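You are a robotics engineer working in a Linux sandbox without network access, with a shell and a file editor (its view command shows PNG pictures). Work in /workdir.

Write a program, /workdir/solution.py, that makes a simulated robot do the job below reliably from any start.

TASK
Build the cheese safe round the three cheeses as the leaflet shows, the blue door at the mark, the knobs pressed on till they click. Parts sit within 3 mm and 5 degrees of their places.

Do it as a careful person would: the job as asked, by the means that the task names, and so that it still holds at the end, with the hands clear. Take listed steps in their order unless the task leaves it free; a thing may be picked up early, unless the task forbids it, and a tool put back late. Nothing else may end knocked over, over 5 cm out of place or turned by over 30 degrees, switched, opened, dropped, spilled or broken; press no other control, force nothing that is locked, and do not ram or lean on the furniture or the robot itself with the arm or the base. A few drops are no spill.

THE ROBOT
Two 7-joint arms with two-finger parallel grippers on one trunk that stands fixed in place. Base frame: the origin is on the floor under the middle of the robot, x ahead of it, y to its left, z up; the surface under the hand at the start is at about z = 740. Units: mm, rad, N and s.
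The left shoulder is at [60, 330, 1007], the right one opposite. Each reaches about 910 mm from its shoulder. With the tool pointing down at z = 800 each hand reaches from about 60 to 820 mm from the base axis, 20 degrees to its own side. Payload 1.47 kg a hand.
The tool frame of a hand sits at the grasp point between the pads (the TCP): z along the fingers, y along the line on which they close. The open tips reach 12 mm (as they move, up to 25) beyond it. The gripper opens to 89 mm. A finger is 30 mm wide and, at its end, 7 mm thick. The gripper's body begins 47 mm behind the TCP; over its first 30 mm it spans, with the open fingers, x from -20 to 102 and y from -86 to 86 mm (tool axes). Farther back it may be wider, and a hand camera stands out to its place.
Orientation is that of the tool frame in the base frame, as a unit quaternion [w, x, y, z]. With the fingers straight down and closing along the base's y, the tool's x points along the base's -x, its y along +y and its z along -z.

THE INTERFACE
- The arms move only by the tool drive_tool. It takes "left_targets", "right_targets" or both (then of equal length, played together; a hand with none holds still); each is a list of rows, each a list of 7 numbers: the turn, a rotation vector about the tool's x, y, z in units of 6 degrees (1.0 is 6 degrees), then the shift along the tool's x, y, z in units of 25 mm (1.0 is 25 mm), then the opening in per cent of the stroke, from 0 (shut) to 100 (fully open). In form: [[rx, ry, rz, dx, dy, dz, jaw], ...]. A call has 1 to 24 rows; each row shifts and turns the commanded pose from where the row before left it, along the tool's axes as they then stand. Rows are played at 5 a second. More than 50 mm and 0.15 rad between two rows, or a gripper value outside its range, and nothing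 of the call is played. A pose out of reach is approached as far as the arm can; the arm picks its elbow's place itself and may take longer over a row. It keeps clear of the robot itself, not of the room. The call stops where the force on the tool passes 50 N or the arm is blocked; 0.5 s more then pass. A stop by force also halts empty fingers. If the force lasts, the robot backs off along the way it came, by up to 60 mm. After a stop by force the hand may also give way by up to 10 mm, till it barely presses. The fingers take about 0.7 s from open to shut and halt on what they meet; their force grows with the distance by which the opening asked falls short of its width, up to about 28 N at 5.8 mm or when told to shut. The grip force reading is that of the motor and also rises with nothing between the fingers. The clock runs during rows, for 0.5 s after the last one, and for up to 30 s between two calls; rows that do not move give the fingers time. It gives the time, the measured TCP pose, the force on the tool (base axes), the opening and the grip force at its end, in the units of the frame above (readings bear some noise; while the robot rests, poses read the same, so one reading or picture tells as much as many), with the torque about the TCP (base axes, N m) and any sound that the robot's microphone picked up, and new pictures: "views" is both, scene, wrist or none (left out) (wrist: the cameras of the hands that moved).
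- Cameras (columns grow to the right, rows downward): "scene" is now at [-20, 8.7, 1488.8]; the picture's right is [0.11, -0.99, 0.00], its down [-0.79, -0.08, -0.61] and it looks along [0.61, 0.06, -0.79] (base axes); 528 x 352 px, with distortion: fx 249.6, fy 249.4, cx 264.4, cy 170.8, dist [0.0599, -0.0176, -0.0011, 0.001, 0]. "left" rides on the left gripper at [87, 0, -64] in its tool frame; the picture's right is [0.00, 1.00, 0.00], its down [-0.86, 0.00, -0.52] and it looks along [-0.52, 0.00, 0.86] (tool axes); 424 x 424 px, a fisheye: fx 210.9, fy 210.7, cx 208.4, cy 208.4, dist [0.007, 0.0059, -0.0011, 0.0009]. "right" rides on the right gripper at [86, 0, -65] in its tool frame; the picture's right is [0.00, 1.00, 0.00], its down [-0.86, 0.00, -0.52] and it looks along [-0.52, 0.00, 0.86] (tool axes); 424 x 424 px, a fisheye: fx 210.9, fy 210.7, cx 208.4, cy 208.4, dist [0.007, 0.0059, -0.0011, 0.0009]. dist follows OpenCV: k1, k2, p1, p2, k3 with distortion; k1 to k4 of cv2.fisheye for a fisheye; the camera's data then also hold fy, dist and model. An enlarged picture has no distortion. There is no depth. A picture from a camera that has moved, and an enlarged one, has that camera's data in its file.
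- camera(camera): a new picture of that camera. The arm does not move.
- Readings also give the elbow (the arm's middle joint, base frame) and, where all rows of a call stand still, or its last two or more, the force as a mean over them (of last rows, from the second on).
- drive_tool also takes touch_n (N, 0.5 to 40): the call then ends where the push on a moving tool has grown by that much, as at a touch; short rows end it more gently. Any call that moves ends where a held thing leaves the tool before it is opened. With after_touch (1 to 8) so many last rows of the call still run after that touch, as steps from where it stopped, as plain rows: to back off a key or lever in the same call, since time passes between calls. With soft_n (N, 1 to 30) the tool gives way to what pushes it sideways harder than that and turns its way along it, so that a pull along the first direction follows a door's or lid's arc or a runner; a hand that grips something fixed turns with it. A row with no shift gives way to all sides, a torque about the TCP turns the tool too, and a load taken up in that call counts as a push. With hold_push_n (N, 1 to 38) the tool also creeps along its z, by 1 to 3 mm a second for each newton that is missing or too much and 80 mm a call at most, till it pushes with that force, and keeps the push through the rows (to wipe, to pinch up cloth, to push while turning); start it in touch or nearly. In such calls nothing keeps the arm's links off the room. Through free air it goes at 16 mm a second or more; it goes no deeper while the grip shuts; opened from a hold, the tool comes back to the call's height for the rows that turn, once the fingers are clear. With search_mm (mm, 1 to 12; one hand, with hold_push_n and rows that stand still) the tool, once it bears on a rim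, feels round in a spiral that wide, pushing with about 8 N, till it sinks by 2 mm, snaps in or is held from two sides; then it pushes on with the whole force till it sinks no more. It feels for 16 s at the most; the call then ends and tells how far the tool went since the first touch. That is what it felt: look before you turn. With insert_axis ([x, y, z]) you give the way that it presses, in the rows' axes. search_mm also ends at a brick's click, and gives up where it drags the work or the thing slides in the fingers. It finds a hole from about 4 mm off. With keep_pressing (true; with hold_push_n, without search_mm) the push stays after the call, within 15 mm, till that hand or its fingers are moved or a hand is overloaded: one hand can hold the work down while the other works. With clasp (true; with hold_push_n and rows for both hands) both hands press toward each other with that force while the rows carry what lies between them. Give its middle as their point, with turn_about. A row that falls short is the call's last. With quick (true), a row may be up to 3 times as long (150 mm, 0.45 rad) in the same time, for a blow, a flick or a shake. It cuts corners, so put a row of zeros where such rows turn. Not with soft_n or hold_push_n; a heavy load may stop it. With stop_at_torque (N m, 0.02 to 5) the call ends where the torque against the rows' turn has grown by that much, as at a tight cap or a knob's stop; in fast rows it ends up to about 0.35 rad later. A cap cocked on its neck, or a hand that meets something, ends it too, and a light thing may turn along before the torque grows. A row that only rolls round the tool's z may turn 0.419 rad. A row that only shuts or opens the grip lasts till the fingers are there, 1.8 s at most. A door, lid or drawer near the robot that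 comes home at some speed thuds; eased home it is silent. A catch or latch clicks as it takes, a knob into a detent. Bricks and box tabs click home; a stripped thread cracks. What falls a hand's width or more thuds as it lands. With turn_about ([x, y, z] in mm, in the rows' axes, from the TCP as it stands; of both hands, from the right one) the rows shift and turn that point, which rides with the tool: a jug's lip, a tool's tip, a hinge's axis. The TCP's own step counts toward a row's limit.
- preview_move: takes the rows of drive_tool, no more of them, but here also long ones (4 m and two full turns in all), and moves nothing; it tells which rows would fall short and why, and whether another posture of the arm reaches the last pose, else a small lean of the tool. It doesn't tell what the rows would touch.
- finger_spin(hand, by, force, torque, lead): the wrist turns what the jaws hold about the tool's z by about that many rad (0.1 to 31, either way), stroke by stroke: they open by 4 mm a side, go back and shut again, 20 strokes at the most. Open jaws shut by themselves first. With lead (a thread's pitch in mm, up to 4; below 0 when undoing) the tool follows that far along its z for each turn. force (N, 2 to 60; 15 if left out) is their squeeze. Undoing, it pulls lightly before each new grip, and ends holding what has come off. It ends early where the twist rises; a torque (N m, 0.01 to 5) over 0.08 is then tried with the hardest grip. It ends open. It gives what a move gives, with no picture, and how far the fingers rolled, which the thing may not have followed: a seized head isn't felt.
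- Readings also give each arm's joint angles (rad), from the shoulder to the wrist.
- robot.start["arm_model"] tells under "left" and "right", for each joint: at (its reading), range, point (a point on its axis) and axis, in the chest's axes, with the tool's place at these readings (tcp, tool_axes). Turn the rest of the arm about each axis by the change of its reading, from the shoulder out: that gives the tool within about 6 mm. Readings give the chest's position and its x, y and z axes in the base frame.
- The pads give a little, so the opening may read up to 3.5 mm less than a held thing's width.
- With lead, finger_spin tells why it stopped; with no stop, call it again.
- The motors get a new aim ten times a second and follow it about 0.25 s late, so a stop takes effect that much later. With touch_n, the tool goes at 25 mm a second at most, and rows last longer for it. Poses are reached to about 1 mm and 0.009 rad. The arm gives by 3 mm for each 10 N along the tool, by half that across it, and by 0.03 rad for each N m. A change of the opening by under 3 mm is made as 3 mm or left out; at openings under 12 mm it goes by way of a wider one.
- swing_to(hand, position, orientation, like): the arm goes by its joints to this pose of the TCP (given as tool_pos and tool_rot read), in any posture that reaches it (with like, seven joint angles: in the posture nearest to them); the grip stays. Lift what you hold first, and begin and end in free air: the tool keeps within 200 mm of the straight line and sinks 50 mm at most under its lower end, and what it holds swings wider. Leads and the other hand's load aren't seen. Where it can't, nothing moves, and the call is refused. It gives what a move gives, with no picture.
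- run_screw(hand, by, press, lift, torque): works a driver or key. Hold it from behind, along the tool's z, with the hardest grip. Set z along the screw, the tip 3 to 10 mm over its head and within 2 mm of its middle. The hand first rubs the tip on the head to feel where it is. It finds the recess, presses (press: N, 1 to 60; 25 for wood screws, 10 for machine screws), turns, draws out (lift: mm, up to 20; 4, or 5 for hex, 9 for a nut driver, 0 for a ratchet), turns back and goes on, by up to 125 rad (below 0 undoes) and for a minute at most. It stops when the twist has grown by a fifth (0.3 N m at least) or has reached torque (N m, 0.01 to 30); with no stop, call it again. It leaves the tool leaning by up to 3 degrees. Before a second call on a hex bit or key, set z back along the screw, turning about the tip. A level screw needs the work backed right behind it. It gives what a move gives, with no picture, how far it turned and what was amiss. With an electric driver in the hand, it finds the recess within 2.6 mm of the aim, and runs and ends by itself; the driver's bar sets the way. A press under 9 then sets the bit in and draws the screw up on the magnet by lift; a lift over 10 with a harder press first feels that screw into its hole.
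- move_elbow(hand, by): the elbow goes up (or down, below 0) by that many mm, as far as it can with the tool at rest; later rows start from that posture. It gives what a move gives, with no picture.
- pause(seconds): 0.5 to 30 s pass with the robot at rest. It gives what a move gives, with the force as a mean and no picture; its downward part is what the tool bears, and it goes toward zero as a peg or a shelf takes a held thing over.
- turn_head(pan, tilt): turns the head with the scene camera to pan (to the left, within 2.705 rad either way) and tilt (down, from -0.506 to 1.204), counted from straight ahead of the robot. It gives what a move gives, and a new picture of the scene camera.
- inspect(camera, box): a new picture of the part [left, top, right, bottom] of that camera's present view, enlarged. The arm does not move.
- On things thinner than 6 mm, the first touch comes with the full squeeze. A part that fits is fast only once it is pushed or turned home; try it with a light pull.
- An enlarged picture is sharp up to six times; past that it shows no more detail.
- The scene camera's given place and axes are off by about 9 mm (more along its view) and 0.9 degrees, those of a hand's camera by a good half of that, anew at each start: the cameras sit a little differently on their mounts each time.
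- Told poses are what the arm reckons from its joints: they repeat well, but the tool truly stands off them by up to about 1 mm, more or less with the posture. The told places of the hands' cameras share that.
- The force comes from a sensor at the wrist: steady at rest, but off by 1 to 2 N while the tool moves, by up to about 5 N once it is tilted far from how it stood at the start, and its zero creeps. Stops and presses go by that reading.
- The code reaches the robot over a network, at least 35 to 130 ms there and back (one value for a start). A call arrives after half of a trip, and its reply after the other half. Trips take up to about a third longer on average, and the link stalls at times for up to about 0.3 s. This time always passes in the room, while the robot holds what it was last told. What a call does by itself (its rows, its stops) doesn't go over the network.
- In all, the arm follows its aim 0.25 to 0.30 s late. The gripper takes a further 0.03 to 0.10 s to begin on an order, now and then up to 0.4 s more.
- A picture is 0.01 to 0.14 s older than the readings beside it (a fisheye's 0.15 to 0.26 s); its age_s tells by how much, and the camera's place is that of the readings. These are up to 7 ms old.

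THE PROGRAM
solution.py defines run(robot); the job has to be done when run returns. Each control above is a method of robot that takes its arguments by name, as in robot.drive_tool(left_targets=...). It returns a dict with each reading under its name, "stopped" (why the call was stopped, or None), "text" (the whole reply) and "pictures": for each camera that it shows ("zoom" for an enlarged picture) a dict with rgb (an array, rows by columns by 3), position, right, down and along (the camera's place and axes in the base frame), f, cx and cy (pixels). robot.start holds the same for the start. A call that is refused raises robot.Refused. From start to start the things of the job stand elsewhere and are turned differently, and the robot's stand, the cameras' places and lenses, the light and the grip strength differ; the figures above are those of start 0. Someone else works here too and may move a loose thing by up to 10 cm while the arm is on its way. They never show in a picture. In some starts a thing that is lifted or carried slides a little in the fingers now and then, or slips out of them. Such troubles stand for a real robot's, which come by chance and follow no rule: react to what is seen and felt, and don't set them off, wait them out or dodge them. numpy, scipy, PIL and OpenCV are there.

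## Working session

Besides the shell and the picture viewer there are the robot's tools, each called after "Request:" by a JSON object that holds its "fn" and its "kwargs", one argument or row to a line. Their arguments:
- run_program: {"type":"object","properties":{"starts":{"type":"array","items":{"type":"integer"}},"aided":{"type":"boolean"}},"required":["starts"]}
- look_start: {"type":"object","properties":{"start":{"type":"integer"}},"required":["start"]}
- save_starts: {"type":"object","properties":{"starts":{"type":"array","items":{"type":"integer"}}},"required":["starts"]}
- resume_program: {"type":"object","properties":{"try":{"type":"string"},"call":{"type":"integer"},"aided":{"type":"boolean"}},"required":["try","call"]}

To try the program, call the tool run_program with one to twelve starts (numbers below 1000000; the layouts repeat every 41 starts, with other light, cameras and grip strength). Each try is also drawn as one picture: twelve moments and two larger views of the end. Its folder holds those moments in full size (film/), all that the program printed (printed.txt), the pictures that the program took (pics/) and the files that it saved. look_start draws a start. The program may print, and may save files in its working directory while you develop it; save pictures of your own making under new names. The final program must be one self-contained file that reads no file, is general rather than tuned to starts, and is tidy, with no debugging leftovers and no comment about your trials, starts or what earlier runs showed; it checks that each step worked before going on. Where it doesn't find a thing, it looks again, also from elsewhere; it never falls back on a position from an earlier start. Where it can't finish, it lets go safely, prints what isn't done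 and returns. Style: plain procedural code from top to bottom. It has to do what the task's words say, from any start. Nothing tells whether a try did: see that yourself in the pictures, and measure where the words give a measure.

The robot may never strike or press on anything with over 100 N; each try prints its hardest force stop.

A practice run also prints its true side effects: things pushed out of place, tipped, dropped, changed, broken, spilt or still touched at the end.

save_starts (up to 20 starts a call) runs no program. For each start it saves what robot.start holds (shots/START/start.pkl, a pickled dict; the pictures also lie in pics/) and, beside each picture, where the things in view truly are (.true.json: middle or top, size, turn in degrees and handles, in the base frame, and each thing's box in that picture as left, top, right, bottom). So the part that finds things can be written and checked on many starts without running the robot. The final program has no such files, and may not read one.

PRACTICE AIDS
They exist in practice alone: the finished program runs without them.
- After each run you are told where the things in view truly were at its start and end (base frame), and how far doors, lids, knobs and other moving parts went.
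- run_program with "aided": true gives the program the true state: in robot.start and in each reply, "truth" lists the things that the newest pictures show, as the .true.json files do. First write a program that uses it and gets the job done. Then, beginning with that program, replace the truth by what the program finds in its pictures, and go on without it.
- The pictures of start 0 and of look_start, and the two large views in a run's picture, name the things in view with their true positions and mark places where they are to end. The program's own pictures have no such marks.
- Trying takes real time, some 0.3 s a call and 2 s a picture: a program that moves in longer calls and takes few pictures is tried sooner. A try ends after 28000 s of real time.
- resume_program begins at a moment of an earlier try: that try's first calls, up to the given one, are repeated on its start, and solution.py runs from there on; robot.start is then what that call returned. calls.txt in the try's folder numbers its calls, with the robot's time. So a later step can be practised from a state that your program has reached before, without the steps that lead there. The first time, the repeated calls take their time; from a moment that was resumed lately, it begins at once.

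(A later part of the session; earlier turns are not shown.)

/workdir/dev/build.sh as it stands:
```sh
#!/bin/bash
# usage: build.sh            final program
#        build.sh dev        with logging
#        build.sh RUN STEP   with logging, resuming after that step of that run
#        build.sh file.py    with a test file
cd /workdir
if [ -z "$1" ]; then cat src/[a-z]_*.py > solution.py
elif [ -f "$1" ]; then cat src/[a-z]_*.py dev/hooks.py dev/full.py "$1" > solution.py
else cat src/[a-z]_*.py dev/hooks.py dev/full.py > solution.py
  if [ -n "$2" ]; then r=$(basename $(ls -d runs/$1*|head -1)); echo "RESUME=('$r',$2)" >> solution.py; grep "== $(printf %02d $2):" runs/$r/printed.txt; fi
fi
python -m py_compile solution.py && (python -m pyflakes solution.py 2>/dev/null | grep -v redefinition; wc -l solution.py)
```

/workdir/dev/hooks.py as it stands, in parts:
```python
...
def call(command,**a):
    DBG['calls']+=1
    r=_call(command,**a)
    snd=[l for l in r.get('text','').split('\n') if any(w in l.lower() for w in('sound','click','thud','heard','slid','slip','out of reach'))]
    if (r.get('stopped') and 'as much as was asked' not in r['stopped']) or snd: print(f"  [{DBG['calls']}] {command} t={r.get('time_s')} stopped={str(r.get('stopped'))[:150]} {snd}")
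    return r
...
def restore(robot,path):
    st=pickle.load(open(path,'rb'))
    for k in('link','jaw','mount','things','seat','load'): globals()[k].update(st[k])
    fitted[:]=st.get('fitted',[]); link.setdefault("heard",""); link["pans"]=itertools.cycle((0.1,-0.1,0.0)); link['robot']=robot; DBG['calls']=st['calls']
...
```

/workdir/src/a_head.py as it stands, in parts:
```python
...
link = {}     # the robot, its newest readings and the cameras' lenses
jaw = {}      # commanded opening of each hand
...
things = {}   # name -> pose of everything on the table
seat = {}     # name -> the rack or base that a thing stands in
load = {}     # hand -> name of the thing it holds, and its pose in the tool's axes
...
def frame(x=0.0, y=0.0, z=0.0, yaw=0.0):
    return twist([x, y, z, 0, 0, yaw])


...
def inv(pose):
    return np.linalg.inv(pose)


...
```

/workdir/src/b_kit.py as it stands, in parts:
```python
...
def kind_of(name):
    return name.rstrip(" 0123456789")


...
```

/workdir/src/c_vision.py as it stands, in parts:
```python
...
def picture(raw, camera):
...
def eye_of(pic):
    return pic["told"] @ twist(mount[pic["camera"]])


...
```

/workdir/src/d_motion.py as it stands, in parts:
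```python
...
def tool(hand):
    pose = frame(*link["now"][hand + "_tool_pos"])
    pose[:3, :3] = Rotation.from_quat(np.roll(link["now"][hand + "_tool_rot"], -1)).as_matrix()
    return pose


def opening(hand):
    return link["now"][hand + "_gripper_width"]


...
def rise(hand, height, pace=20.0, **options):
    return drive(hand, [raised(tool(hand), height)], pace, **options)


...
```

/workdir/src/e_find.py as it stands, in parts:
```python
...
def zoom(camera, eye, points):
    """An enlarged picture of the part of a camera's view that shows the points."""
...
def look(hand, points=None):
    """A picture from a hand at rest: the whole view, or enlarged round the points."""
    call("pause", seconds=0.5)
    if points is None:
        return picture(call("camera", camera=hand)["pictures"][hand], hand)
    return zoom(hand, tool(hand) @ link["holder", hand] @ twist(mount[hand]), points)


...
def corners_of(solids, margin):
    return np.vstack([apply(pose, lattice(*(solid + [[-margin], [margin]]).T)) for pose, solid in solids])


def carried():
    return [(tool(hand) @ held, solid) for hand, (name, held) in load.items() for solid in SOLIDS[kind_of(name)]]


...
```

```bash
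cd /workdir && cat > dev/r6.py <<'EOF'
def run(robot):
    import json
    R,S,F,hand=CASE
    restore(robot,f'/workdir/runs/{R}/state_{S:02d}.pkl')
    slim,kind,pose,span,slack,edges,others,pivot,m=pickle.load(open(f'/workdir/runs/{R}/fit{F:03d}.pkl','rb'))
    link['now'].update(robot.start); name=[n for n in things if kind_of(n)==kind and n not in fitted][0]
    things.pop(name); seat.pop(name); load[hand]=name,inv(pivot); jaw[hand]=0
    out=[]
    for k in range(2):
        pts=corners_of(carried(),35)
        a=look(hand,pts); b=zoom('scene',link['lens','scene']['told'],pts) if False else None
        whole=picture(call('camera',camera='scene')['pictures']['scene'],'scene'); b=zoom('scene',eye_of(whole),pts)
        print([ (t['name'],t['centre'],t.get('yaw')) for t in link['now'].get('truth',[]) if kind in t['name'] and t['centre'][2]>840])
        print((tool(hand)@load[hand][1]@frame(z=64 if kind=='panel' else 67.5))[:3,3])
        out.append([[{k:v for k,v in p.items() if k not in('soft','colours')} for p in (a,b)],tool(hand),dict(load),dict(mount),dict(things),opening(hand)])
        rise(hand,25)
    pickle.dump(out,open('held.pkl','wb'))
CASE=('028_start7',7,69,'left')
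EOF
dev/build.sh dev/r6.py
```

```text
1643 solution.py
```

Request:
{"fn": "resume_program", "kwargs": {
  "try": "028_start7",
  "call": 217,
  "aided": true
}}

```text
start 7: the program ran to its end; ended at 363 s after 10 calls; force stops 0; side effects: cs post is still touched; picture: runs/029_start7/film.png
truly, at the start (base frame, mm): cheese safe base middle [659.0, 78.0, 757.0], turned -139.0 degrees; small round cheese middle [432.0, -143.0, 758.0], turned 122.0 degrees; small round cheese middle [477.0, -235.0, 758.0], turned -80.0 degrees; small round cheese middle [448.0, -362.0, 758.0], turned -122.0 degrees; grooved post middle [550.0, 503.0, 831.0], turned -88.0 degrees; grooved post middle [552.0, 443.0, 831.0], turned -88.0 degrees; grooved post middle [553.0, 383.0, 831.0], turned 92.0 degrees; grooved post middle [555.0, 323.0, 831.0], turned 2.0 degrees; gauze panel middle [669.0, 356.0, 810.0], turned -97.0 degrees; gauze panel middle [711.0, 350.0, 810.0], turned -97.0 degrees; gauze panel middle [752.0, 345.0, 810.0], turned -97.0 degrees; sliding door panel middle [796.0, 339.0, 829.0], turned -97.0 degrees; cheese safe roof middle [666.0, -281.0, 757.0], turned 29.0 degrees; post knob middle [482.0, 95.0, 750.0], turned -178.0 degrees; post knob middle [463.0, 131.0, 750.0], turned 7.0 degrees; post knob middle [464.0, 50.0, 750.0], turned -134.0 degrees
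truly, at the end (base frame, mm): cheese safe base middle [549.0, 101.0, 757.0], turned -165.0 degrees; small round cheese middle [558.0, 71.0, 788.0], turned 122.0 degrees; small round cheese middle [577.0, 141.0, 788.0], turned -80.0 degrees; small round cheese middle [509.0, 121.0, 788.0], turned 178.0 degrees; grooved post middle [648.0, 44.0, 837.0], turned 105.0 degrees; grooved post middle [606.0, 198.0, 837.0], turned -165.0 degrees; grooved post middle [553.0, 383.0, 831.0], turned 92.0 degrees; grooved post middle [492.0, 8.0, 911.0], turned 15.0 degrees; gauze panel middle [669.0, 356.0, 810.0], turned -97.0 degrees; gauze panel middle [711.0, 350.0, 810.0], turned -97.0 degrees; gauze panel middle [752.0, 345.0, 810.0], turned -97.0 degrees; sliding door panel middle [796.0, 339.0, 829.0], turned -97.0 degrees; cheese safe roof middle [666.0, -281.0, 757.0], turned 29.0 degrees; post knob middle [555.0, -475.0, 750.0], turned 176.0 degrees; post knob middle [518.0, -415.0, 750.0], turned -54.0 degrees; post knob middle [469.0, -475.0, 750.0], turned -164.0 degrees
[('grooved post', [492.0, 8.0, 860.0], 15.0)]
[493.5    1.58 883.21]
[('grooved post', [492.0, 8.0, 885.0], 15.0)]
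[493.2    1.48 908.21]
```

```bash
cd /workdir && sed -i "s/^CASE=.*/CASE=('028_start0',11,106,'left')/" dev/r6.py && dev/build.sh dev/r6.py
```

```text
1643 solution.py
```

Request:
{"fn": "resume_program", "kwargs": {
  "try": "028_start0",
  "call": 319,
  "aided": true
}}

```text
start 0: the program ran to its end; ended at 489 s after 10 calls; force stops 0; side effects: cs panel is still touched; picture: runs/030_start0/film.png
truly, at the start (base frame, mm): cheese safe base middle [722.0, -12.0, 757.0], turned 105.0 degrees; small round cheese middle [464.0, -150.0, 758.0], turned 167.0 degrees; small round cheese middle [502.0, -291.0, 758.0], turned -84.0 degrees; small round cheese middle [472.0, -370.0, 758.0], turned -168.0 degrees; grooved post middle [523.0, 276.0, 831.0], turned -91.0 degrees; grooved post middle [522.0, 216.0, 831.0], turned -91.0 degrees; grooved post middle [521.0, 156.0, 831.0], turned 89.0 degrees; grooved post middle [520.0, 96.0, 831.0], turned -1.0 degrees; gauze panel middle [688.0, 324.0, 810.0], turned -127.0 degrees; gauze panel middle [722.0, 299.0, 810.0], turned -127.0 degrees; gauze panel middle [755.0, 273.0, 810.0], turned -127.0 degrees; sliding door panel middle [790.0, 247.0, 829.0], turned -127.0 degrees; cheese safe roof middle [755.0, -371.0, 757.0], turned -164.0 degrees; post knob middle [538.0, -17.0, 750.0], turned 158.0 degrees; post knob middle [433.0, 140.0, 750.0], turned 163.0 degrees; post knob middle [539.0, -70.0, 750.0], turned 62.0 degrees
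truly, at the end (base frame, mm): cheese safe base middle [529.0, -72.0, 757.0], turned 86.0 degrees; small round cheese middle [564.0, -36.0, 788.0], turned 133.0 degrees; small round cheese middle [560.0, -109.0, 788.0], turned -88.0 degrees; small round cheese middle [499.0, -70.0, 788.0], turned 143.0 degrees; grooved post middle [614.0, 3.0, 837.0], turned 175.0 degrees; grooved post middle [444.0, -146.0, 837.0], turned -4.0 degrees; grooved post middle [455.0, 13.0, 837.0], turned -94.0 degrees; grooved post middle [604.0, -156.0, 837.0], turned 86.0 degrees; gauze panel middle [523.0, -151.0, 834.0], turned 176.0 degrees; gauze panel middle [534.0, 8.0, 834.0], turned 176.0 degrees; gauze panel middle [492.0, -67.0, 1039.0], turned 86.0 degrees; sliding door panel middle [790.0, 247.0, 829.0], turned -127.0 degrees; cheese safe roof middle [755.0, -371.0, 757.0], turned -164.0 degrees; post knob middle [517.0, -451.0, 750.0], turned 128.0 degrees; post knob middle [433.0, 140.0, 750.0], turned 163.0 degrees; post knob middle [480.0, -511.0, 750.0], turned 61.0 degrees
[('gauze panel', [492.0, -66.0, 989.0], 86.0)]
[492.12 -68.47 994.93]
[('gauze panel', [492.0, -67.0, 1014.0], 86.0)]
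[ 492.72  -68.97 1019.93]
```

```bash
cd /workdir && wc -l src/*.py && cat src/a_head.py src/b_kit.py
```

```text
  152 src/a_head.py
  115 src/b_kit.py
  236 src/c_vision.py
  196 src/d_motion.py
  238 src/e_find.py
  179 src/f_plan.py
  296 src/g_steps.py
  119 src/z_run.py
 1531 total
"""Build the cheese safe: base, cheeses, posts, gauze panels, roof, knobs, door.

Lengths are in mm and angles in degrees; poses are 4 x 4 matrices in the base frame of the robot.
"""
import itertools

import cv2
import numpy as np
from scipy.optimize import least_squares
from scipy.spatial.transform import Rotation
from scipy.stats import theilslopes

TABLE = 740.0
TOP = (240, 930, -660, 630)   # the part of the table that is searched: x and y, from and to
TURNS = np.arange(-180, 180, 4)
SHOULDER = {"left": np.array([60.0, 330.0, 1007.0]), "right": np.array([60.0, -330.0, 1007.0])}
UPPER_ARM, FOREARM, WRIST_OFFSET, HAND_LENGTH = 297.7, 351.2, 76.0, 246.7
STROKE = 88.9

link = {}     # the robot, its newest readings and the cameras' lenses
jaw = {}      # commanded opening of each hand
mount = {}    # measured error of each camera's place, as a twist
things = {}   # name -> pose of everything on the table
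seat = {}     # name -> the rack or base that a thing stands in
load = {}     # hand -> name of the thing it holds, and its pose in the tool's axes
fitted = []   # the parts that have been put in and checked


class Trouble(Exception):
    """A step did not work."""


# ---------------------------------------------------------------- geometry

def twist(values):
    """Pose from a shift and a rotation vector."""
    pose = np.eye(4)
    pose[:3, 3] = values[:3]
    pose[:3, :3] = cv2.Rodrigues(np.radians(np.array(values[3:], float)))[0]
    return pose


def untwist(pose):
    return np.r_[pose[:3, 3], np.degrees(Rotation.from_matrix(pose[:3, :3]).as_rotvec())]


def frame(x=0.0, y=0.0, z=0.0, yaw=0.0):
    return twist([x, y, z, 0, 0, yaw])


def pitch(angle):
    return twist([0, 0, 0, 0, angle, 0])


def inv(pose):
    return np.linalg.inv(pose)


def apply(pose, points):
    return np.asarray(points, float) @ pose[:3, :3].T + pose[:3, 3]


def yaw_of(pose):
    return np.degrees(np.arctan2(pose[..., 1, 0], pose[..., 0, 0]))


def wrap(angle):
    return (angle + 180.0) % 360.0 - 180.0


def raised(pose, height):
    return frame(z=height) @ pose


def upright(pose, z):
    return frame(pose[0, 3], pose[1, 3], z, yaw_of(pose))


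def apart(one, other):
    return float(np.linalg.norm(one[:2, 3] - other[:2, 3]))


def between(start, end, share):
    return start @ twist(untwist(inv(start) @ end) * share)


def ramp(value, zero, one):
    return np.clip((value - zero) / (one - zero), 0.0, 1.0)


def grip(x=0.0, y=0.0, z=0.0, yaw=0.0, tilt=0.0):
    """Tool pointing down with its camera on the side `yaw`; a positive tilt lifts the camera."""
    return frame(x, y, z, yaw) @ pitch(-tilt) @ np.diag([1.0, -1.0, -1.0, 1.0])


def box(x0, x1, y0, y1, z0, z1):
    return np.array([[x0, y0, z0], [x1, y1, z1]], float)


def polygon(corners, z):
    points = [(x, y, z) for x, y in corners]
    return list(zip(points, points[1:] + points[:1]))


def rectangle(x, y, half_x, half_y, z):
    return polygon([(x + half_x * a, y + half_y * b) for a, b in ((-1, -1), (1, -1), (1, 1), (-1, 1))], z)


def prism(corners, z0, z1):
    return polygon(corners, z0) + polygon(corners, z1) + [((x, y, z0), (x, y, z1)) for x, y in corners]


def cuboid(solid):
    (x0, y0, z0), (x1, y1, z1) = solid
    return prism([(x0, y0), (x1, y0), (x1, y1), (x0, y1)], z0, z1)


def hole(edges):
    return [(end, start) for start, end in edges]


def circle(x, y, radius, z, count=16):
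    turns = np.arange(count) * 2 * np.pi / count
    return np.c_[x + radius * np.cos(turns), y + radius * np.sin(turns), np.full(count, float(z))]


def hoop(x, y, radius, z, count=16):
    return polygon(circle(x, y, radius, z, count)[:, :2], z)


def lattice(xs, ys, zs):
    return np.array(list(itertools.product(xs, ys, zs)), float)


def skin(solids, gap):
    """Points spread over the faces of boxes."""
    points = []
    for solid in solids:
        grid = lattice(*[np.linspace(a, b, int(np.ceil((b - a) / gap)) + 1) for a, b in solid.T])
        points.append(grid[((grid == solid[0]) | (grid == solid[1])).any(1)])
    return np.vstack(points)


def distance_to(points, solids):
    """Signed distance of each point from the nearest of the (pose, box) solids."""
    nearest = np.full(np.shape(points)[:-1], 1000.0)
    for pose, solid in solids:
        out = np.abs((points - pose[:3, 3]) @ pose[:3, :3] - solid.mean(0)) - (solid[1] - solid[0]) / 2
        nearest = np.minimum(nearest, np.linalg.norm(np.maximum(out, 0), axis=-1) + np.minimum(out.max(-1), 0))
    return nearest


# ---------------------------------------------------------------- the kit
# Each shape has its origin under its middle (a post: at its shoulder). The door side is -y.

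BASE_TOP, POST_TOP, PIN_TOP, TENON = 30.0, 130.0, 151.0, 16.0
HALF_PANEL, PANEL_TOP, DOOR_FRAME, DOOR_TOP, HALF_BLOCK = 72.4, 128.0, 146.0, 166.0, 26.0
ROOF_TOP, HANDLE_TOP, CHEESE_TOP, KNOB_TOP = 10.0, 34.0, 36.0, 21.0
CHEESES, POSTS, PANELS, KNOBS = (["%s %d" % (kind, index + 1) for index in range(count)]
                                 for kind, count in (("cheese", 3), ("post", 4), ("panel", 3), ("knob", 4)))
RINGS = [(0.0, 31.5), (-36.4, -31.5), (36.4, -31.5)]
CORNERS = [(-80, -80, 0), (80, -80, 90), (80, 80, 180), (-80, 80, -90)]
PIN = (-4.0, -4.0)
POST_OUTLINE = [(-12, -12), (12, -12), (12, -3.6), (7, -3.6), (7, 3.6), (12, 3.6), (12, 12),
                (3.6, 12), (3.6, 7), (-3.6, 7), (-3.6, 12), (-12, 12)]
SLOTS = (-63, -21, 21, 63)
RACKED = {"post rack": {name: frame(x, 0, 24) for name, x in zip(POSTS, (-90, -30, 30, 90))},
          "panel rack": {name: frame(0, y, 6) for name, y in zip(PANELS + ["door"], SLOTS)}}

SOLIDS = {
    "base": [box(-105, 105, -105, 105, 0, BASE_TOP)],
    "cheese": [box(-25, 25, -10, 10, 0, CHEESE_TOP), box(-10, 10, -25, 25, 0, CHEESE_TOP),
               box(-19, 19, -19, 19, 0, CHEESE_TOP)],
    "post": [box(-12, 12, -12, 12, 0, POST_TOP), box(-8, 0, -8, 0, POST_TOP, PIN_TOP), box(-7, 7, -7, 7, -TENON, 0)],
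    "panel": [box(-HALF_PANEL, HALF_PANEL, -3, 3, 0, PANEL_TOP)],
    "door": [box(-HALF_PANEL, HALF_PANEL, -3, 3, 0, DOOR_FRAME),
             box(-HALF_BLOCK, HALF_BLOCK, -7, 7, DOOR_FRAME, DOOR_TOP)],
    "roof": [box(-105, 105, -105, 105, 0, ROOF_TOP), box(-35, 35, -7, 7, ROOF_TOP, HANDLE_TOP)],
    "knob": [box(-9, 9, -9, 9, 0, KNOB_TOP)],
    "post rack": [box(-120, 120, -30, 30, 0, 24)],
    "panel rack": [box(-86, 86, -79.5, 79.5, 0, 28)],
    "leaflet": [box(-215, 215, 0, 130, 0, 100), box(-215, 215, 20, 130, 100, 200), box(-215, 215, 40, 130, 200, 310)],
}

EDGES = {
    "base": rectangle(0, 0, 105, 105, BASE_TOP) + hole(rectangle(0, -97, 35, 5.5, BASE_TOP))
    + hole([edge for x, y, _ in CORNERS for edge in rectangle(x, y, 7.6, 7.6, BASE_TOP)]),
    "post": [apply(frame(yaw=turn), edge) for turn in (0, 90, 180, 270)
             for edge in polygon([(12, 3.6), (12, 12), (3.6, 12)], POST_TOP)[:2]],
    "post rack": cuboid(SOLIDS["post rack"][0]),
    "panel rack": cuboid(SOLIDS["panel rack"][0]) + [edge for y in SLOTS for edge in rectangle(0, y, 73.5, 3.5, 28)],
    "panel": rectangle(0, 0, HALF_PANEL, 3, PANEL_TOP),
    "door": rectangle(0, 0, HALF_PANEL, 3, DOOR_FRAME) + cuboid(SOLIDS["door"][0])[8:],
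    "roof": rectangle(0, 0, 105, 105, ROOF_TOP) + rectangle(0, 0, 105, 105, 0) + hole(rectangle(0, -80, 73.5, 4, ROOF_TOP))
    + hole([edge for x, y, _ in CORNERS for edge in hoop(1.05 * x, 1.05 * y, 4.6, ROOF_TOP, 12)]),
}

GROOVE = polygon([(12, -3.6), (7, -3.6), (7, 3.6), (12, 3.6)], POST_TOP)[:3]
HELD_EDGES = {"post": prism(POST_OUTLINE, 0, POST_TOP), "panel": cuboid(SOLIDS["panel"][0]),
              "door": cuboid(SOLIDS["door"][0])}
LIT = ("base", "post", "panel", "roof")
ROUND = {"cheese": [(22, 0), (25, 5), (25, 31), (22, 36)], "knob": [(9.5, 0), (9.5, 15), (4, 21)]}

SPAN = np.linspace(-95, 95, 7)
PATCHES = {
    "base": [("wood", 1.0, np.vstack([lattice([-97, 97], SPAN, [BASE_TOP]), lattice([-50, 50], [-97, 97], [BASE_TOP])])),
             ("wood", -0.5, np.vstack([lattice([-125, 125], SPAN, [15]), lattice(SPAN, [-125, 125], [15])])),
             ("blue", 0.6, lattice([-29, -24, 24, 29], [-97], [BASE_TOP])),
             ("dark", 0.6, lattice([-82, -78, 78, 82], [-82, -78, 78, 82], [BASE_TOP])),
             ("dark", 0.4, np.vstack([circle(x, y, 29, BASE_TOP + 3, 8) for x, y in RINGS]))],
    "roof": [("wood", 1.0, np.vstack([lattice(SPAN, [-97, -60, 60, 97], [ROOF_TOP]),
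                                      lattice([-97, 97], [-30, 0, 30], [ROOF_TOP])])),
             ("wood", -0.5, np.vstack([lattice([-115, 115], SPAN, [ROOF_TOP]), lattice(SPAN, [-120, 120], [ROOF_TOP])])),
             ("dark", 0.7, lattice([-28, -14, 0, 14, 28], [0], [16, 28])),
             ("wood", -0.5, lattice(np.linspace(-65, 65, 7), [-80], [ROOF_TOP]))],
    "cheese": [("warm", 0.7, np.vstack([circle(0, 0, 22, 4, 8), circle(0, 0, 22, 33, 8)])),
               ("wood", 0.5, circle(0, 0, 15, 36, 8)), ("yellow", 0.3, circle(0, 0, 20, 8, 8)),
               ("warm", -1.8, circle(0, 0, 46, 18))],
    "knob": [("dark", 1.0, np.vstack([circle(0, 0, 6, 3, 6), circle(0, 0, 6, 16, 6)])),
             ("dark", -1.5, circle(0, 0, 23, 10)), ("covered", -0.5, circle(0, 0, 23, 10))],
    "post": [("wood", 1.0, lattice([-7, 7], [-7, 7], [30, 80, 128]))],
    "panel": [("wood", 1.0, np.vstack([lattice(np.linspace(-68, 68, 7), [0], [124]), lattice([-67, 67], [0], [60, 90])]))],
    "door": [("blue", 1.0, np.vstack([lattice(np.linspace(-68, 68, 7), [0], [140]), lattice([-18, 0, 18], [0], [160])]))],
    "post rack": [("dark", 1.0, lattice(np.linspace(-116, 116, 9), [-27, 27], [2, 24])),
                  ("dark", -0.5, np.vstack([lattice([-60, 0, 60], [-38, 38], [0, 24]), lattice([-128, 128], [0], [0, 24])]))],
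    "panel rack": [("dark", 1.0, skin([box(-82, 82, -75, 75, 28, 28)], 42)),
                   ("dark", -0.5, lattice([-102, 102], [-60, 0, 60], [12]))],
    "leaflet": [("white", 1.0, lattice(np.linspace(-200, 200, 11), [8], [12])),
                ("white", 0.5, lattice([-200, 0, 200], [30], [100])),
                ("white", -1.0, np.vstack([lattice(np.linspace(-200, 200, 9), [-12], [0]),
                                           lattice([-222, 222], [8], [12])]))],
}
LEAST_SCORE = {"base": 0.55, "roof": 0.6, "post rack": 0.5, "panel rack": 0.45, "leaflet": 0.5, "cheese": 0.66, "knob": 0.5}
LARGE = ["base", "roof", "post rack", "panel rack", "leaflet"]


def kind_of(name):
    return name.rstrip(" 0123456789")


def solids_of(names):
    return [(things[name], solid) for name in names for solid in SOLIDS[kind_of(name)]]


def all_but(*names):
    return solids_of([name for name in things if name not in names])


def finger_reach(opening):
    """How far the finger tips stand beyond the tool point."""
    return np.sqrt(55.0 ** 2 - (opening / 2 - 8.6) ** 2) - 30.0


def hand_solids(opening):
    half, tip = opening / 2, finger_reach(opening)
    solids = [box(-30, 30, -53, 53, -150, -49), box(-52, -30, -20, 20, -120, -70), box(-45, 45, -45, 45, -280, -140)]
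    for y0, y1, z0, z1, x in ((half, half + 7, tip - 10, tip, 15), (half, half + 11, tip - 46, tip - 10, 15),
                              (half / 2 + 3, half + 22, tip - 56, tip - 46, 14),
                              (half / 2 + 3, half + 38, tip - 64, tip - 56, 10),
                              (half / 2 + 3, 60 + 0.31 * opening, tip - 90, tip - 64, 10)):
        solids += [box(-x, x, y0, y1, z0, z1), box(-x, x, -y1, -y0, z0, z1)]
    return solids


CAMERA_SOLIDS = [box(72, 103, -12, 12, -90, -50), box(30, 75, -6, 6, -125, -80)]
```

```bash
cd /workdir && cat src/c_vision.py src/d_motion.py
```

```text
# ---------------------------------------------------------------- seeing

def picture(raw, camera):
    told = np.eye(4)
    told[:3] = np.array([raw["right"], raw["down"], raw["along"], raw["position"]], float).T
    told[:3, :3] = Rotation.from_matrix(told[:3, :3]).as_matrix()
    hidden_by = []
    if camera in SHOULDER:
        hidden_by = [(tool(camera), solid + [[-0.5], [0.5]]) for solid in hand_solids(opening(camera))]
    soft = cv2.GaussianBlur(np.asarray(raw["rgb"], np.float32), (0, 0), 0.7)
    return dict(raw, camera=camera, told=told, soft=soft, hidden_by=hidden_by)


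def eye_of(pic):
    return pic["told"] @ twist(mount[pic["camera"]])


def project(lens, eye, points):
    local = apply(inv(eye), points)
    k = lens.get("dist")
    if lens.get("model") == "fisheye":
        radius = np.hypot(local[..., 0], local[..., 1]) + 1e-9
        angle = np.arctan2(radius, local[..., 2])
        flat = local[..., :2] * (angle * np.polyval([k[3], k[2], k[1], k[0], 1], angle ** 2) / radius)[..., None]
    else:
        flat = local[..., :2] / np.maximum(local[..., 2:], 1e-3)
        if k is not None:
            square = np.minimum((flat ** 2).sum(-1, keepdims=True), 3.0)
            flat = flat * np.polyval([k[4], k[1], k[0], 1], square)
    return flat * [lens["f"], lens.get("fy", lens["f"])] + [lens["cx"] - 0.5, lens["cy"] - 0.5]


def in_picture(pic, pixels, border=2):
    rows, columns = pic["soft"].shape[:2]
    return ((pixels > border) & (pixels < [columns - 1 - border, rows - 1 - border])).all(-1)


def sample(image, pixels):
    pixels = pixels.astype(np.float32)
    return cv2.remap(image, pixels[..., 0], pixels[..., 1], cv2.INTER_LINEAR, borderMode=cv2.BORDER_REPLICATE)


def hidden(points, eye, solids):
    """Which points lie behind one of the solids."""
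    result = np.zeros(len(points), bool)
    for pose, solid in solids:
        back = inv(pose)
        start = apply(back, points)
        way = apply(back, eye[:3, 3]) - start + 1e-9
        low, high = (solid[0] + 0.1 - start) / way, (solid[1] - 0.1 - start) / way
        result |= np.maximum(np.minimum(low, high).max(1), 0) < np.minimum(np.maximum(low, high).min(1), 1)
    return result


def colours(pic):
    """Maps from 0 to 1 of the kit's colours, judged against the green of the table."""
    if "colours" not in pic:
        tone = np.log(pic["soft"] + 8.0)
        green = (tone[..., 1] - tone[..., 0] > 0.13) & (tone[..., 1] - tone[..., 2] > 0.1) & (tone[..., 1] > 3.8)
        if green.mean() > 0.02:
            link["green", pic["camera"]] = np.median(tone[green], 0)
        tone = tone - link.get(("green", pic["camera"]), np.log([98.0, 133.0, 100.0]))
        red, blue, light = tone[..., 0] - tone[..., 1], tone[..., 2] - tone[..., 1], tone[..., 1]
        warm = ramp(red, 0.2, 0.34) * ramp(red - blue, 0.25, 0.4)
        wood = warm * ramp(light, -0.25, -0.05) * ramp(red, 0.8, 0.65)
        green = ramp(red, 0.25, 0.12) * ramp(blue, 0.3, 0.18) * ramp(light, -1.1, -0.8)
        maps = {"green": green, "covered": 1 - green, "warm": warm, "wood": wood, "dark": (warm - wood) * ramp(red, 0.4, 0.55),
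                "yellow": warm * ramp(blue, -0.12, -0.22) * ramp(light, -0.5, -0.3) * ramp(red, 0.7, 0.6),
                "blue": ramp(blue - red, 0.25, 0.45) * ramp(blue, 0.25, 0.4),
                "white": ramp(red, 0.12, 0.22) * ramp(blue, 0.08, 0.18) * ramp(light, 0.0, 0.2)}
        pic["colours"] = {name: image.astype(np.float32) for name, image in maps.items()}
    return pic["colours"]


def plan_view(pics, colour, xs, ys, z):
    """One colour as seen on a level plane; later pictures cover earlier ones."""
    points = np.stack(np.meshgrid(xs, ys, [z], indexing="ij"), -1)[:, :, 0]
    layer = np.zeros(points.shape[:2], np.float32)
    for pic in pics:
        pixels = project(pic, eye_of(pic), points)
        layer = np.where(in_picture(pic, pixels), sample(colours(pic)[colour], pixels), layer)
    return layer


def spot(pics, patches, area, yaws=(0.0,), count=1, gap=3.0, z=TABLE, known=()):
    """The best places (score, pose) within an area for a pattern of coloured patches. A patch with a weight
    below zero counts against a place. Where one of the known solids is seen, the pictures tell nothing."""
    pad = int(max(np.abs(points[:, :2]).sum(1).max() for _, _, points in patches) / gap) + 2
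    xs, ys = (np.arange(low - pad * gap, high + (pad + 1) * gap, gap) for low, high in (area[:2], area[2:]))
    rows, columns, grid = len(xs) - 2 * pad, len(ys) - 2 * pad, lattice(xs, ys, [z])
    layers, padded, eye = {}, [(pose, solid + [[-4], [4]]) for pose, solid in known], eye_of(pics[0])
    for colour, against, height in {(colour, weight < 0, up) for colour, weight, points in patches for up in points[:, 2]}:
        layer, rays = plan_view(pics, colour, xs, ys, z + height), grid + [0, 0, height] - eye[:3, 3]
        ends = eye[:3, 3] + rays * (z + 5 - eye[2, 3]) / rays[:, 2:]
        layer[hidden(ends, eye, padded).reshape(layer.shape)] = 0.0 if against else 0.4
        layers[colour, against, height] = layer
    best, best_yaw = np.full((rows, columns), -9.0), np.zeros((rows, columns))
    for yaw in yaws:
        score = np.zeros((rows, columns), np.float32)
        for colour, weight, points in patches:
            cells = np.rint(apply(frame(yaw=yaw), points)[:, :2] / gap).astype(int) + pad
            for (i, j), height in zip(cells, points[:, 2]):
                score += layers[colour, weight < 0, height][i:i + rows, j:j + columns] * np.float32(weight / len(points))
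        score = cv2.GaussianBlur(score, (0, 0), 0.7)
        best_yaw[score > best] = yaw
        best = np.maximum(best, score)
    best /= sum(weight for _, weight, _ in patches if weight > 0)
    size = min(np.linalg.norm(points[:, :2], axis=1).max() for _, _, points in patches)
    found = []
    for _ in range(count):
        i, j = np.unravel_index(best.argmax(), best.shape)
        found.append((float(best[i, j]), frame(xs[i + pad], ys[j + pad], z, best_yaw[i, j])))
        best[np.hypot(*np.ogrid[-i:rows - i, -j:columns - j]) * gap < 1.5 * size + 8] = -9.0
    return found


def outline(pic, kind, pose, edges, others):
    """Visible points along the edges of a shape, in its own axes, each with its edge's direction."""
    if edges is not None:
        return points_along(pic, pose, edges, others + [(pose, solid) for solid in SOLIDS[kind]])
    rim = np.vstack([circle(0, 0, radius, z, 48) for radius, z in ROUND[kind]])
    rim = rim[cv2.convexHull(project(pic, eye_of(pic), apply(pose, rim)).astype(np.float32), returnPoints=False)[:, 0]]
    return points_along(pic, pose, list(zip(rim, np.roll(rim, 1, 0))), others)


def points_along(pic, pose, edges, solids):
    eye, edges = eye_of(pic), np.array(edges, float)
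    lengths = np.linalg.norm(edges[:, 1] - edges[:, 0], axis=1)
    counts = np.clip(lengths / 1.2, 1, 10 + lengths / 8).astype(int)
    which = np.repeat(np.arange(len(edges)), counts)
    share = np.concatenate([(np.arange(count) + 1.0) / (count + 1) for count in counts])
    way = (edges[:, 1] - edges[:, 0])[which]
    points = edges[which, 0] + share[:, None] * way
    world = apply(pose, points)
    seen = in_picture(pic, project(pic, eye, world), 4) & ~hidden(world, eye, solids + pic["hidden_by"])
    return points[seen], (way / lengths[which, None])[seen]


def edge_profiles(pic, pose, points, ways, reach, lit=False):
    """Pixels and normals of edge points, and the contrast at each half pixel along the normals.
    With `lit`, an edge counts in full only if its left side is the lighter one."""
    eye = eye_of(pic)
    pixels = project(pic, eye, apply(pose, points))
    along = project(pic, eye, apply(pose, points + 0.1 * ways)) - pixels
    along /= np.linalg.norm(along, axis=1, keepdims=True) + 1e-12
    normals = along[:, ::-1] * [1, -1]
    line = pixels[:, None] + np.arange(-2 * reach - 1, 2 * reach + 2)[None, :, None] * normals[:, None] / 2
    tone = sum(sample(pic["soft"], line + side * along[:, None]) for side in (-1.5, 0, 1.5)) / 360
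    step = tone[:, 2:] - tone[:, :-2]
    return pixels, normals, np.linalg.norm(step, axis=2) * np.where(lit & (step[..., 0] < 0), 0.03, 1.0)


def sensitivity(pic, pose, points, normals):
    """How far each edge point moves across its edge, in pixels, per mm or degree of the shape."""
    eye = eye_of(pic)
    pixels = project(pic, eye, apply(pose, points))
    return np.stack([((project(pic, eye, apply(pose @ twist(step), points)) - pixels) * normals).sum(1) / 0.01
                     for step in 0.01 * np.eye(6)], 1)


def edge_matches(pic, pose, points, ways, reach, lit):
    """Edge points with the pixel and normal of the edge found next to each."""
    pixels, normals, contrast = edge_profiles(pic, pose, points, ways, reach, lit)
    peak = (contrast[:, 1:-1] >= contrast[:, :-2]) & (contrast[:, 1:-1] > contrast[:, 2:])
    nearness = np.exp(-(np.arange(1 - 2 * reach, 2 * reach) / (1.5 * reach)) ** 2)
    strength = contrast[:, 1:-1] * peak
    index, rows = (np.sqrt(strength) * nearness).argmax(1), np.arange(len(points))
    before, middle, after = (contrast[rows, index + shift] for shift in range(3))
    offset = (index + 1 - 2 * reach + 0.5 * (before - after) / np.minimum(before - 2 * middle + after, -1e-6)) / 2
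    good = strength[rows, index] > 0.025
    return points[good], (pixels + offset[:, None] * normals)[good], normals[good]


def fit(pics, kind, pose, span, slack=None, edges=None, others=(), pivot=np.eye(4)):
    """Lay a shape's edges on the pictures. It is searched within `span` (a twist about `pivot`), then eased
    in within `slack`. Gives the pose and the share of its visible edges that was found."""
    lit = edges is None and kind in LIT
    edges = EDGES.get(kind) if edges is None else edges
    span = np.array(span, float)
    free = np.flatnonzero(span)
    slack = span if slack is None else np.array(slack, float)

    def views(at):
        shapes = [(pic, *outline(pic, kind, at @ inv(pivot), edges, list(others))) for pic in pics]
        return [(pic, apply(inv(pivot), points), ways @ pivot[:3, :3]) for pic, points, ways in shapes if len(points)]

    pose = pose @ pivot
    for scale, steps in ((1.0, 21), (0.2, 11)):
        tries = np.zeros((steps ** len(free), 6))
        tries[:, free] = list(itertools.product(*[np.linspace(-scale, scale, steps) * span[i] for i in free]))
        score, toll = np.zeros(len(tries)), 0.015 * ((tries[:, free] / span[free]) ** 2).sum(1)
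        for pic, points, ways in views(pose):
            moves = sensitivity(pic, pose, points, edge_profiles(pic, pose, points, ways, 1)[1])
            far = np.abs(moves) @ span * scale
            reach = int(min(far.max(), 150)) + 3
            contrast = edge_profiles(pic, pose, points, ways, reach, lit)[2]
            width = max(0.7, np.median(far) / (steps - 1))
            contrast = cv2.dilate(contrast / (contrast + 0.1), np.ones((1, 2 * int(width) + 1), np.uint8))
            contrast = cv2.GaussianBlur(contrast, (0, 0), width, sigmaY=0.01)
            for row, move in zip(contrast, moves):
                score += row[np.clip(np.rint(2 * (tries @ move + reach)).astype(int), 0, len(row) - 1)] - toll
        pose = pose @ twist(tries[score.argmax()])
    start, share = pose, 0.0
    for reach in (4, 3, 2, 2):
        rows, misses, total = [np.zeros((0, 6))], [np.zeros(0)], 0
        for pic, points, ways in views(pose):
            total += len(points)
            points, pixels, normals = edge_matches(pic, pose, points, ways, reach, lit)
            rows.append(sensitivity(pic, pose, points, normals))
            misses.append(((pixels - project(pic, eye_of(pic), apply(pose, points))) * normals).sum(1))
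        rows, misses = np.vstack(rows) * slack, np.concatenate(misses)
        if len(misses) < 12:
            return pose @ inv(pivot), 0.0
        moved, step = untwist(inv(start) @ pose) / np.maximum(slack, 1e-3) * (slack > 0), np.zeros(6)
        for _ in range(6):
            weights = 1 / (1 + ((misses - rows @ step) / (0.2 * reach)) ** 2) ** 2
            step = np.linalg.solve((rows.T * weights) @ rows + np.eye(6), (rows.T * weights) @ misses - moved)
        pose = pose @ twist(step * slack)
        share = np.count_nonzero(np.abs(misses - rows @ step) < 1.0) / total
    return pose @ inv(pivot), share




def turned_by_grooves(pic, pose):
    """A post's pose, turned by quarters so that its grooves lie where the picture shows them.
    A groove on the far side shows less plainly than one that faces the camera."""
    turns, grooved = [pose @ frame(yaw=turn) for turn in (0, 90, 180, 270)], []
    for turn in turns:
        points, ways = points_along(pic, turn, GROOVE, [])
        contrast = edge_profiles(pic, turn, points, ways, 2, True)[2].max(1) if len(points) else np.zeros(1)
        facing = np.cos(np.arctan2(*apply(inv(turn), eye_of(pic)[:3, 3])[1::-1]))
        grooved.append(np.mean(contrast / (contrast + 0.1)) - 0.12 * facing)
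    return turns[np.argmax(grooved + np.roll(grooved, -1))]


# ---------------------------------------------------------------- moving

def call(command, **arguments):
    try:
        reply = getattr(link["robot"], command)(**arguments)
    except link["robot"].Refused as refusal:
        raise Trouble("the robot refused: %s" % refusal)
    link["now"].update(reply)
    link["heard"] += " ".join(line for line in reply["text"].splitlines() if line.startswith("heard"))
    return reply


def tool(hand):
    pose = frame(*link["now"][hand + "_tool_pos"])
    pose[:3, :3] = Rotation.from_quat(np.roll(link["now"][hand + "_tool_rot"], -1)).as_matrix()
    return pose


def opening(hand):
    return link["now"][hand + "_gripper_width"]


def force(hand):
    return np.array(link["now"][hand + "_contact_force"], float)


def wrist_of(hand, pose):
    return pose[..., :3, 3] - HAND_LENGTH * pose[..., :3, 2] - SHOULDER[hand]


def heading(hand, pose):
    wrist = wrist_of(hand, pose)
    return np.degrees(np.arctan2(wrist[..., 1], wrist[..., 0]))


def wrist_turn(hand, pose):
    return wrap(yaw_of(pose) - heading(hand, pose))


def spare_reach(hand, pose):
    wrist = wrist_of(hand, pose)
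    along = (wrist * pose[..., :3, 2]).sum(-1)
    return UPPER_ARM + FOREARM - np.hypot(along, np.sqrt((wrist ** 2).sum(-1) - along ** 2) - WRIST_OFFSET)


def within_reach(hand, pose, spare=6.0):
    """The pose, drawn level toward the shoulder as far as the arm needs."""
    inward = frame(yaw=heading(hand, pose))[:3, 0]
    for _ in range(8):
        pose = frame(*inward * min(spare_reach(hand, pose) - spare, 0.0)) @ pose
    return pose


def swing(hand, pose):
    """Go by the joints to a pose, in the plain posture with the elbow up."""
    wrist, side = wrist_of(hand, pose), np.sign(SHOULDER[hand][1])
    out = np.hypot(*wrist[:2]) - WRIST_OFFSET
    span, lean = np.hypot(out, wrist[2]), np.arctan2(out, wrist[2])
    upper = lean - np.arccos((UPPER_ARM ** 2 + span ** 2 - FOREARM ** 2) / (2 * UPPER_ARM * span)) - 0.177
    fore = lean + np.arccos((FOREARM ** 2 + span ** 2 - UPPER_ARM ** 2) / (2 * FOREARM * span)) + 0.223
    like = [-side * np.radians(heading(hand, pose)), upper, 0.0, fore - upper, 0.0, np.pi - fore,
            side * np.radians(wrist_turn(hand, pose))]
    call("swing_to", hand=hand, position=pose[:3, 3].tolist(), like=[float(angle) for angle in like],
         orientation=np.roll(Rotation.from_matrix(pose[:3, :3]).as_quat(), 1).tolist())


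def drive(hand, poses, pace=40.0, **options):
    """Take the tool from where it stands through the poses, `pace` mm a row. Tells why it stopped, if it did."""
    rows, here = [], tool(hand)
    for pose in poses:
        whole = untwist(inv(here) @ pose)
        count = int(max(np.linalg.norm(whole[:3]) / pace, np.linalg.norm(whole[3:]) / min(8.4, pace / 2))) + 1
        marks = [between(here, pose, index / count) for index in range(count + 1)]
        for before, after in zip(marks, marks[1:]):
            step = untwist(inv(before) @ after)
            rows.append(np.r_[step[3:] / 6, step[:3] / 25, np.clip(100 * jaw[hand] / STROKE, 0, 100)].tolist())
        here = pose
    for first in range(0, len(rows), 24):
        stopped = call("drive_tool", **{hand + "_targets": rows[first:first + 24]}, **options)["stopped"]
        check_load(hand, stopped)
        if stopped:
            return stopped
    return None


def check_load(hand, stopped):
    """If the held thing has left the fingers, note where it is to be looked for."""
    if hand not in load or jaw[hand] > 0:
        return
    name, held = load[hand]
    if opening(hand) < HANDLING[kind_of(name)][0] - 4.5 or "left the tool" in (stopped or ""):
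        (home, holder), pose = link["taken from"], tool(hand) @ held
        things[name] = home if apart(pose, home) < 10 else upright(pose, TABLE)
        if holder and apart(pose, home) < 10:
            seat[name] = holder
        del load[hand]
        raise Trouble("the %s slipped out of the fingers" % kind_of(name))


def rise(hand, height, pace=20.0, **options):
    return drive(hand, [raised(tool(hand), height)], pace, **options)


def set_jaw(hand, width):
    jaw[hand] = width
    drive(hand, [tool(hand)])


def hand_points(width):
    return skin(hand_solids(width) + CAMERA_SOLIDS, 14.0)


def body_of(hand):
    """Points on the hand and on what it holds, in the tool's axes."""
    if hand not in load:
        return np.vstack([hand_points(opening(hand)), hand_points(jaw[hand])])
    name, held = load[hand]
    return np.vstack([hand_points(opening(hand)), apply(held, skin(SOLIDS[kind_of(name)], 12.0))])


def room_for(body, pose, solids):
    """How far points that ride with the tool stay from the solids and from all below them, up to 60 mm."""
    points = apply(pose, body)
    tops = [apply(place, solid)[:, 2].max() for place, solid in solids]
    points = points[points[:, 2] < max(tops, default=0.0) + 60]
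    near = [(place, solid - box(0, 0, 0, 0, 400, 0)) for place, solid in solids
            if apart(place, pose) < 240 + np.abs(solid[:, :2]).max(0).sum()]
    return float(np.min(distance_to(points, near), initial=60.0))


def column(hand, pose, height):
    """Poses from one straight up to a height, bent toward the shoulder where the arm ends."""
    spare = min(6.0, spare_reach(hand, pose))
    return [within_reach(hand, raised(pose, up), spare)
            for up in np.linspace(0, height - pose[2, 3], int((height - pose[2, 3]) / 38) + 2)]


def crossing(hand, start, end):
    """Poses between two, turning the way that the wrist allows."""
    turn = wrist_turn(hand, end) - wrist_turn(hand, start) + heading(hand, end) - heading(hand, start)
    count = int(max(np.linalg.norm(end[:3, 3] - start[:3, 3]) / 38, abs(turn) / 7.5)) + 1
    unturned = end.copy()
    unturned[:3, :3] = frame(yaw=-turn)[:3, :3] @ end[:3, :3]
    poses = [between(start, unturned, index / count) for index in range(count + 1)]
    for index, pose in enumerate(poses):
        pose[:3, :3] = frame(yaw=turn * index / count)[:3, :3] @ pose[:3, :3]
    return [within_reach(hand, pose, min(6.0, spare_reach(hand, start), spare_reach(hand, end))) for pose in poses]


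def distinct(poses):
    return [pose for before, pose in zip(poses, poses[1:]) if not np.allclose(before, pose, atol=1e-3)]


def travel(hand, goal):
    """Go to a pose by the lowest way that is clear of everything, feeling the way down where it is narrow."""
    start, body, solids = tool(hand), body_of(hand), all_but()
    at_ends = min(room_for(body, start, solids), room_for(body, goal, solids))
    ways = []
    for height in max(start[2, 3], goal[2, 3]) + np.array([0, 20, 45, 75, 110, 150, 200, 260, 320]):
        up, down = column(hand, start, height), column(hand, goal, height)[::-1]
        across = crossing(hand, up[-1], down[0])
        short = len(across) <= 3 and height == max(start[2, 3], goal[2, 3])
        spare = min(min(room_for(body, pose, solids) for pose in across) - (min(at_ends - 1, 20) if short else 20),
                    min(room_for(body, pose, solids) for pose in up + down) - min(at_ends - 1, 8))
        ways.append((spare, up + across, down))
        if spare >= 0 or height > 1150:
            break
    spare, over, down = max(ways, key=lambda way: way[0])
    if spare < -6:
        raise Trouble("no clear way for the %s hand" % hand)
    roomy = len(list(itertools.takewhile(lambda pose: room_for(body, pose, solids) > 11, down[1:]))) + 1
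    if (drive(hand, distinct([start] + over + down[:roomy])) or drive(hand, distinct(down[roomy - 1:]), touch_n=8.0)
            or np.linalg.norm(tool(hand)[:3, 3] - goal[:3, 3]) > 8):
        raise Trouble("the %s hand was stopped on its way" % hand)


def park_pose(hand):
    side = np.sign(SHOULDER[hand][1])
    return grip(300, 500 * side, 1100, 90 * side)


def twisted(hand):
    """Whether the arm has wound itself far from the plain posture."""
    return abs(link["now"][hand + "_joint angles"][2]) > 1.4


def park(hand):
    """Take the hand out of the way, and unwind the arm there."""
    try:
        travel(hand, park_pose(hand))
    except Trouble:
        if room_for(body_of(hand), raised(tool(hand), -50), all_but()) < 30:
            raise
    swing(hand, park_pose(hand))
```

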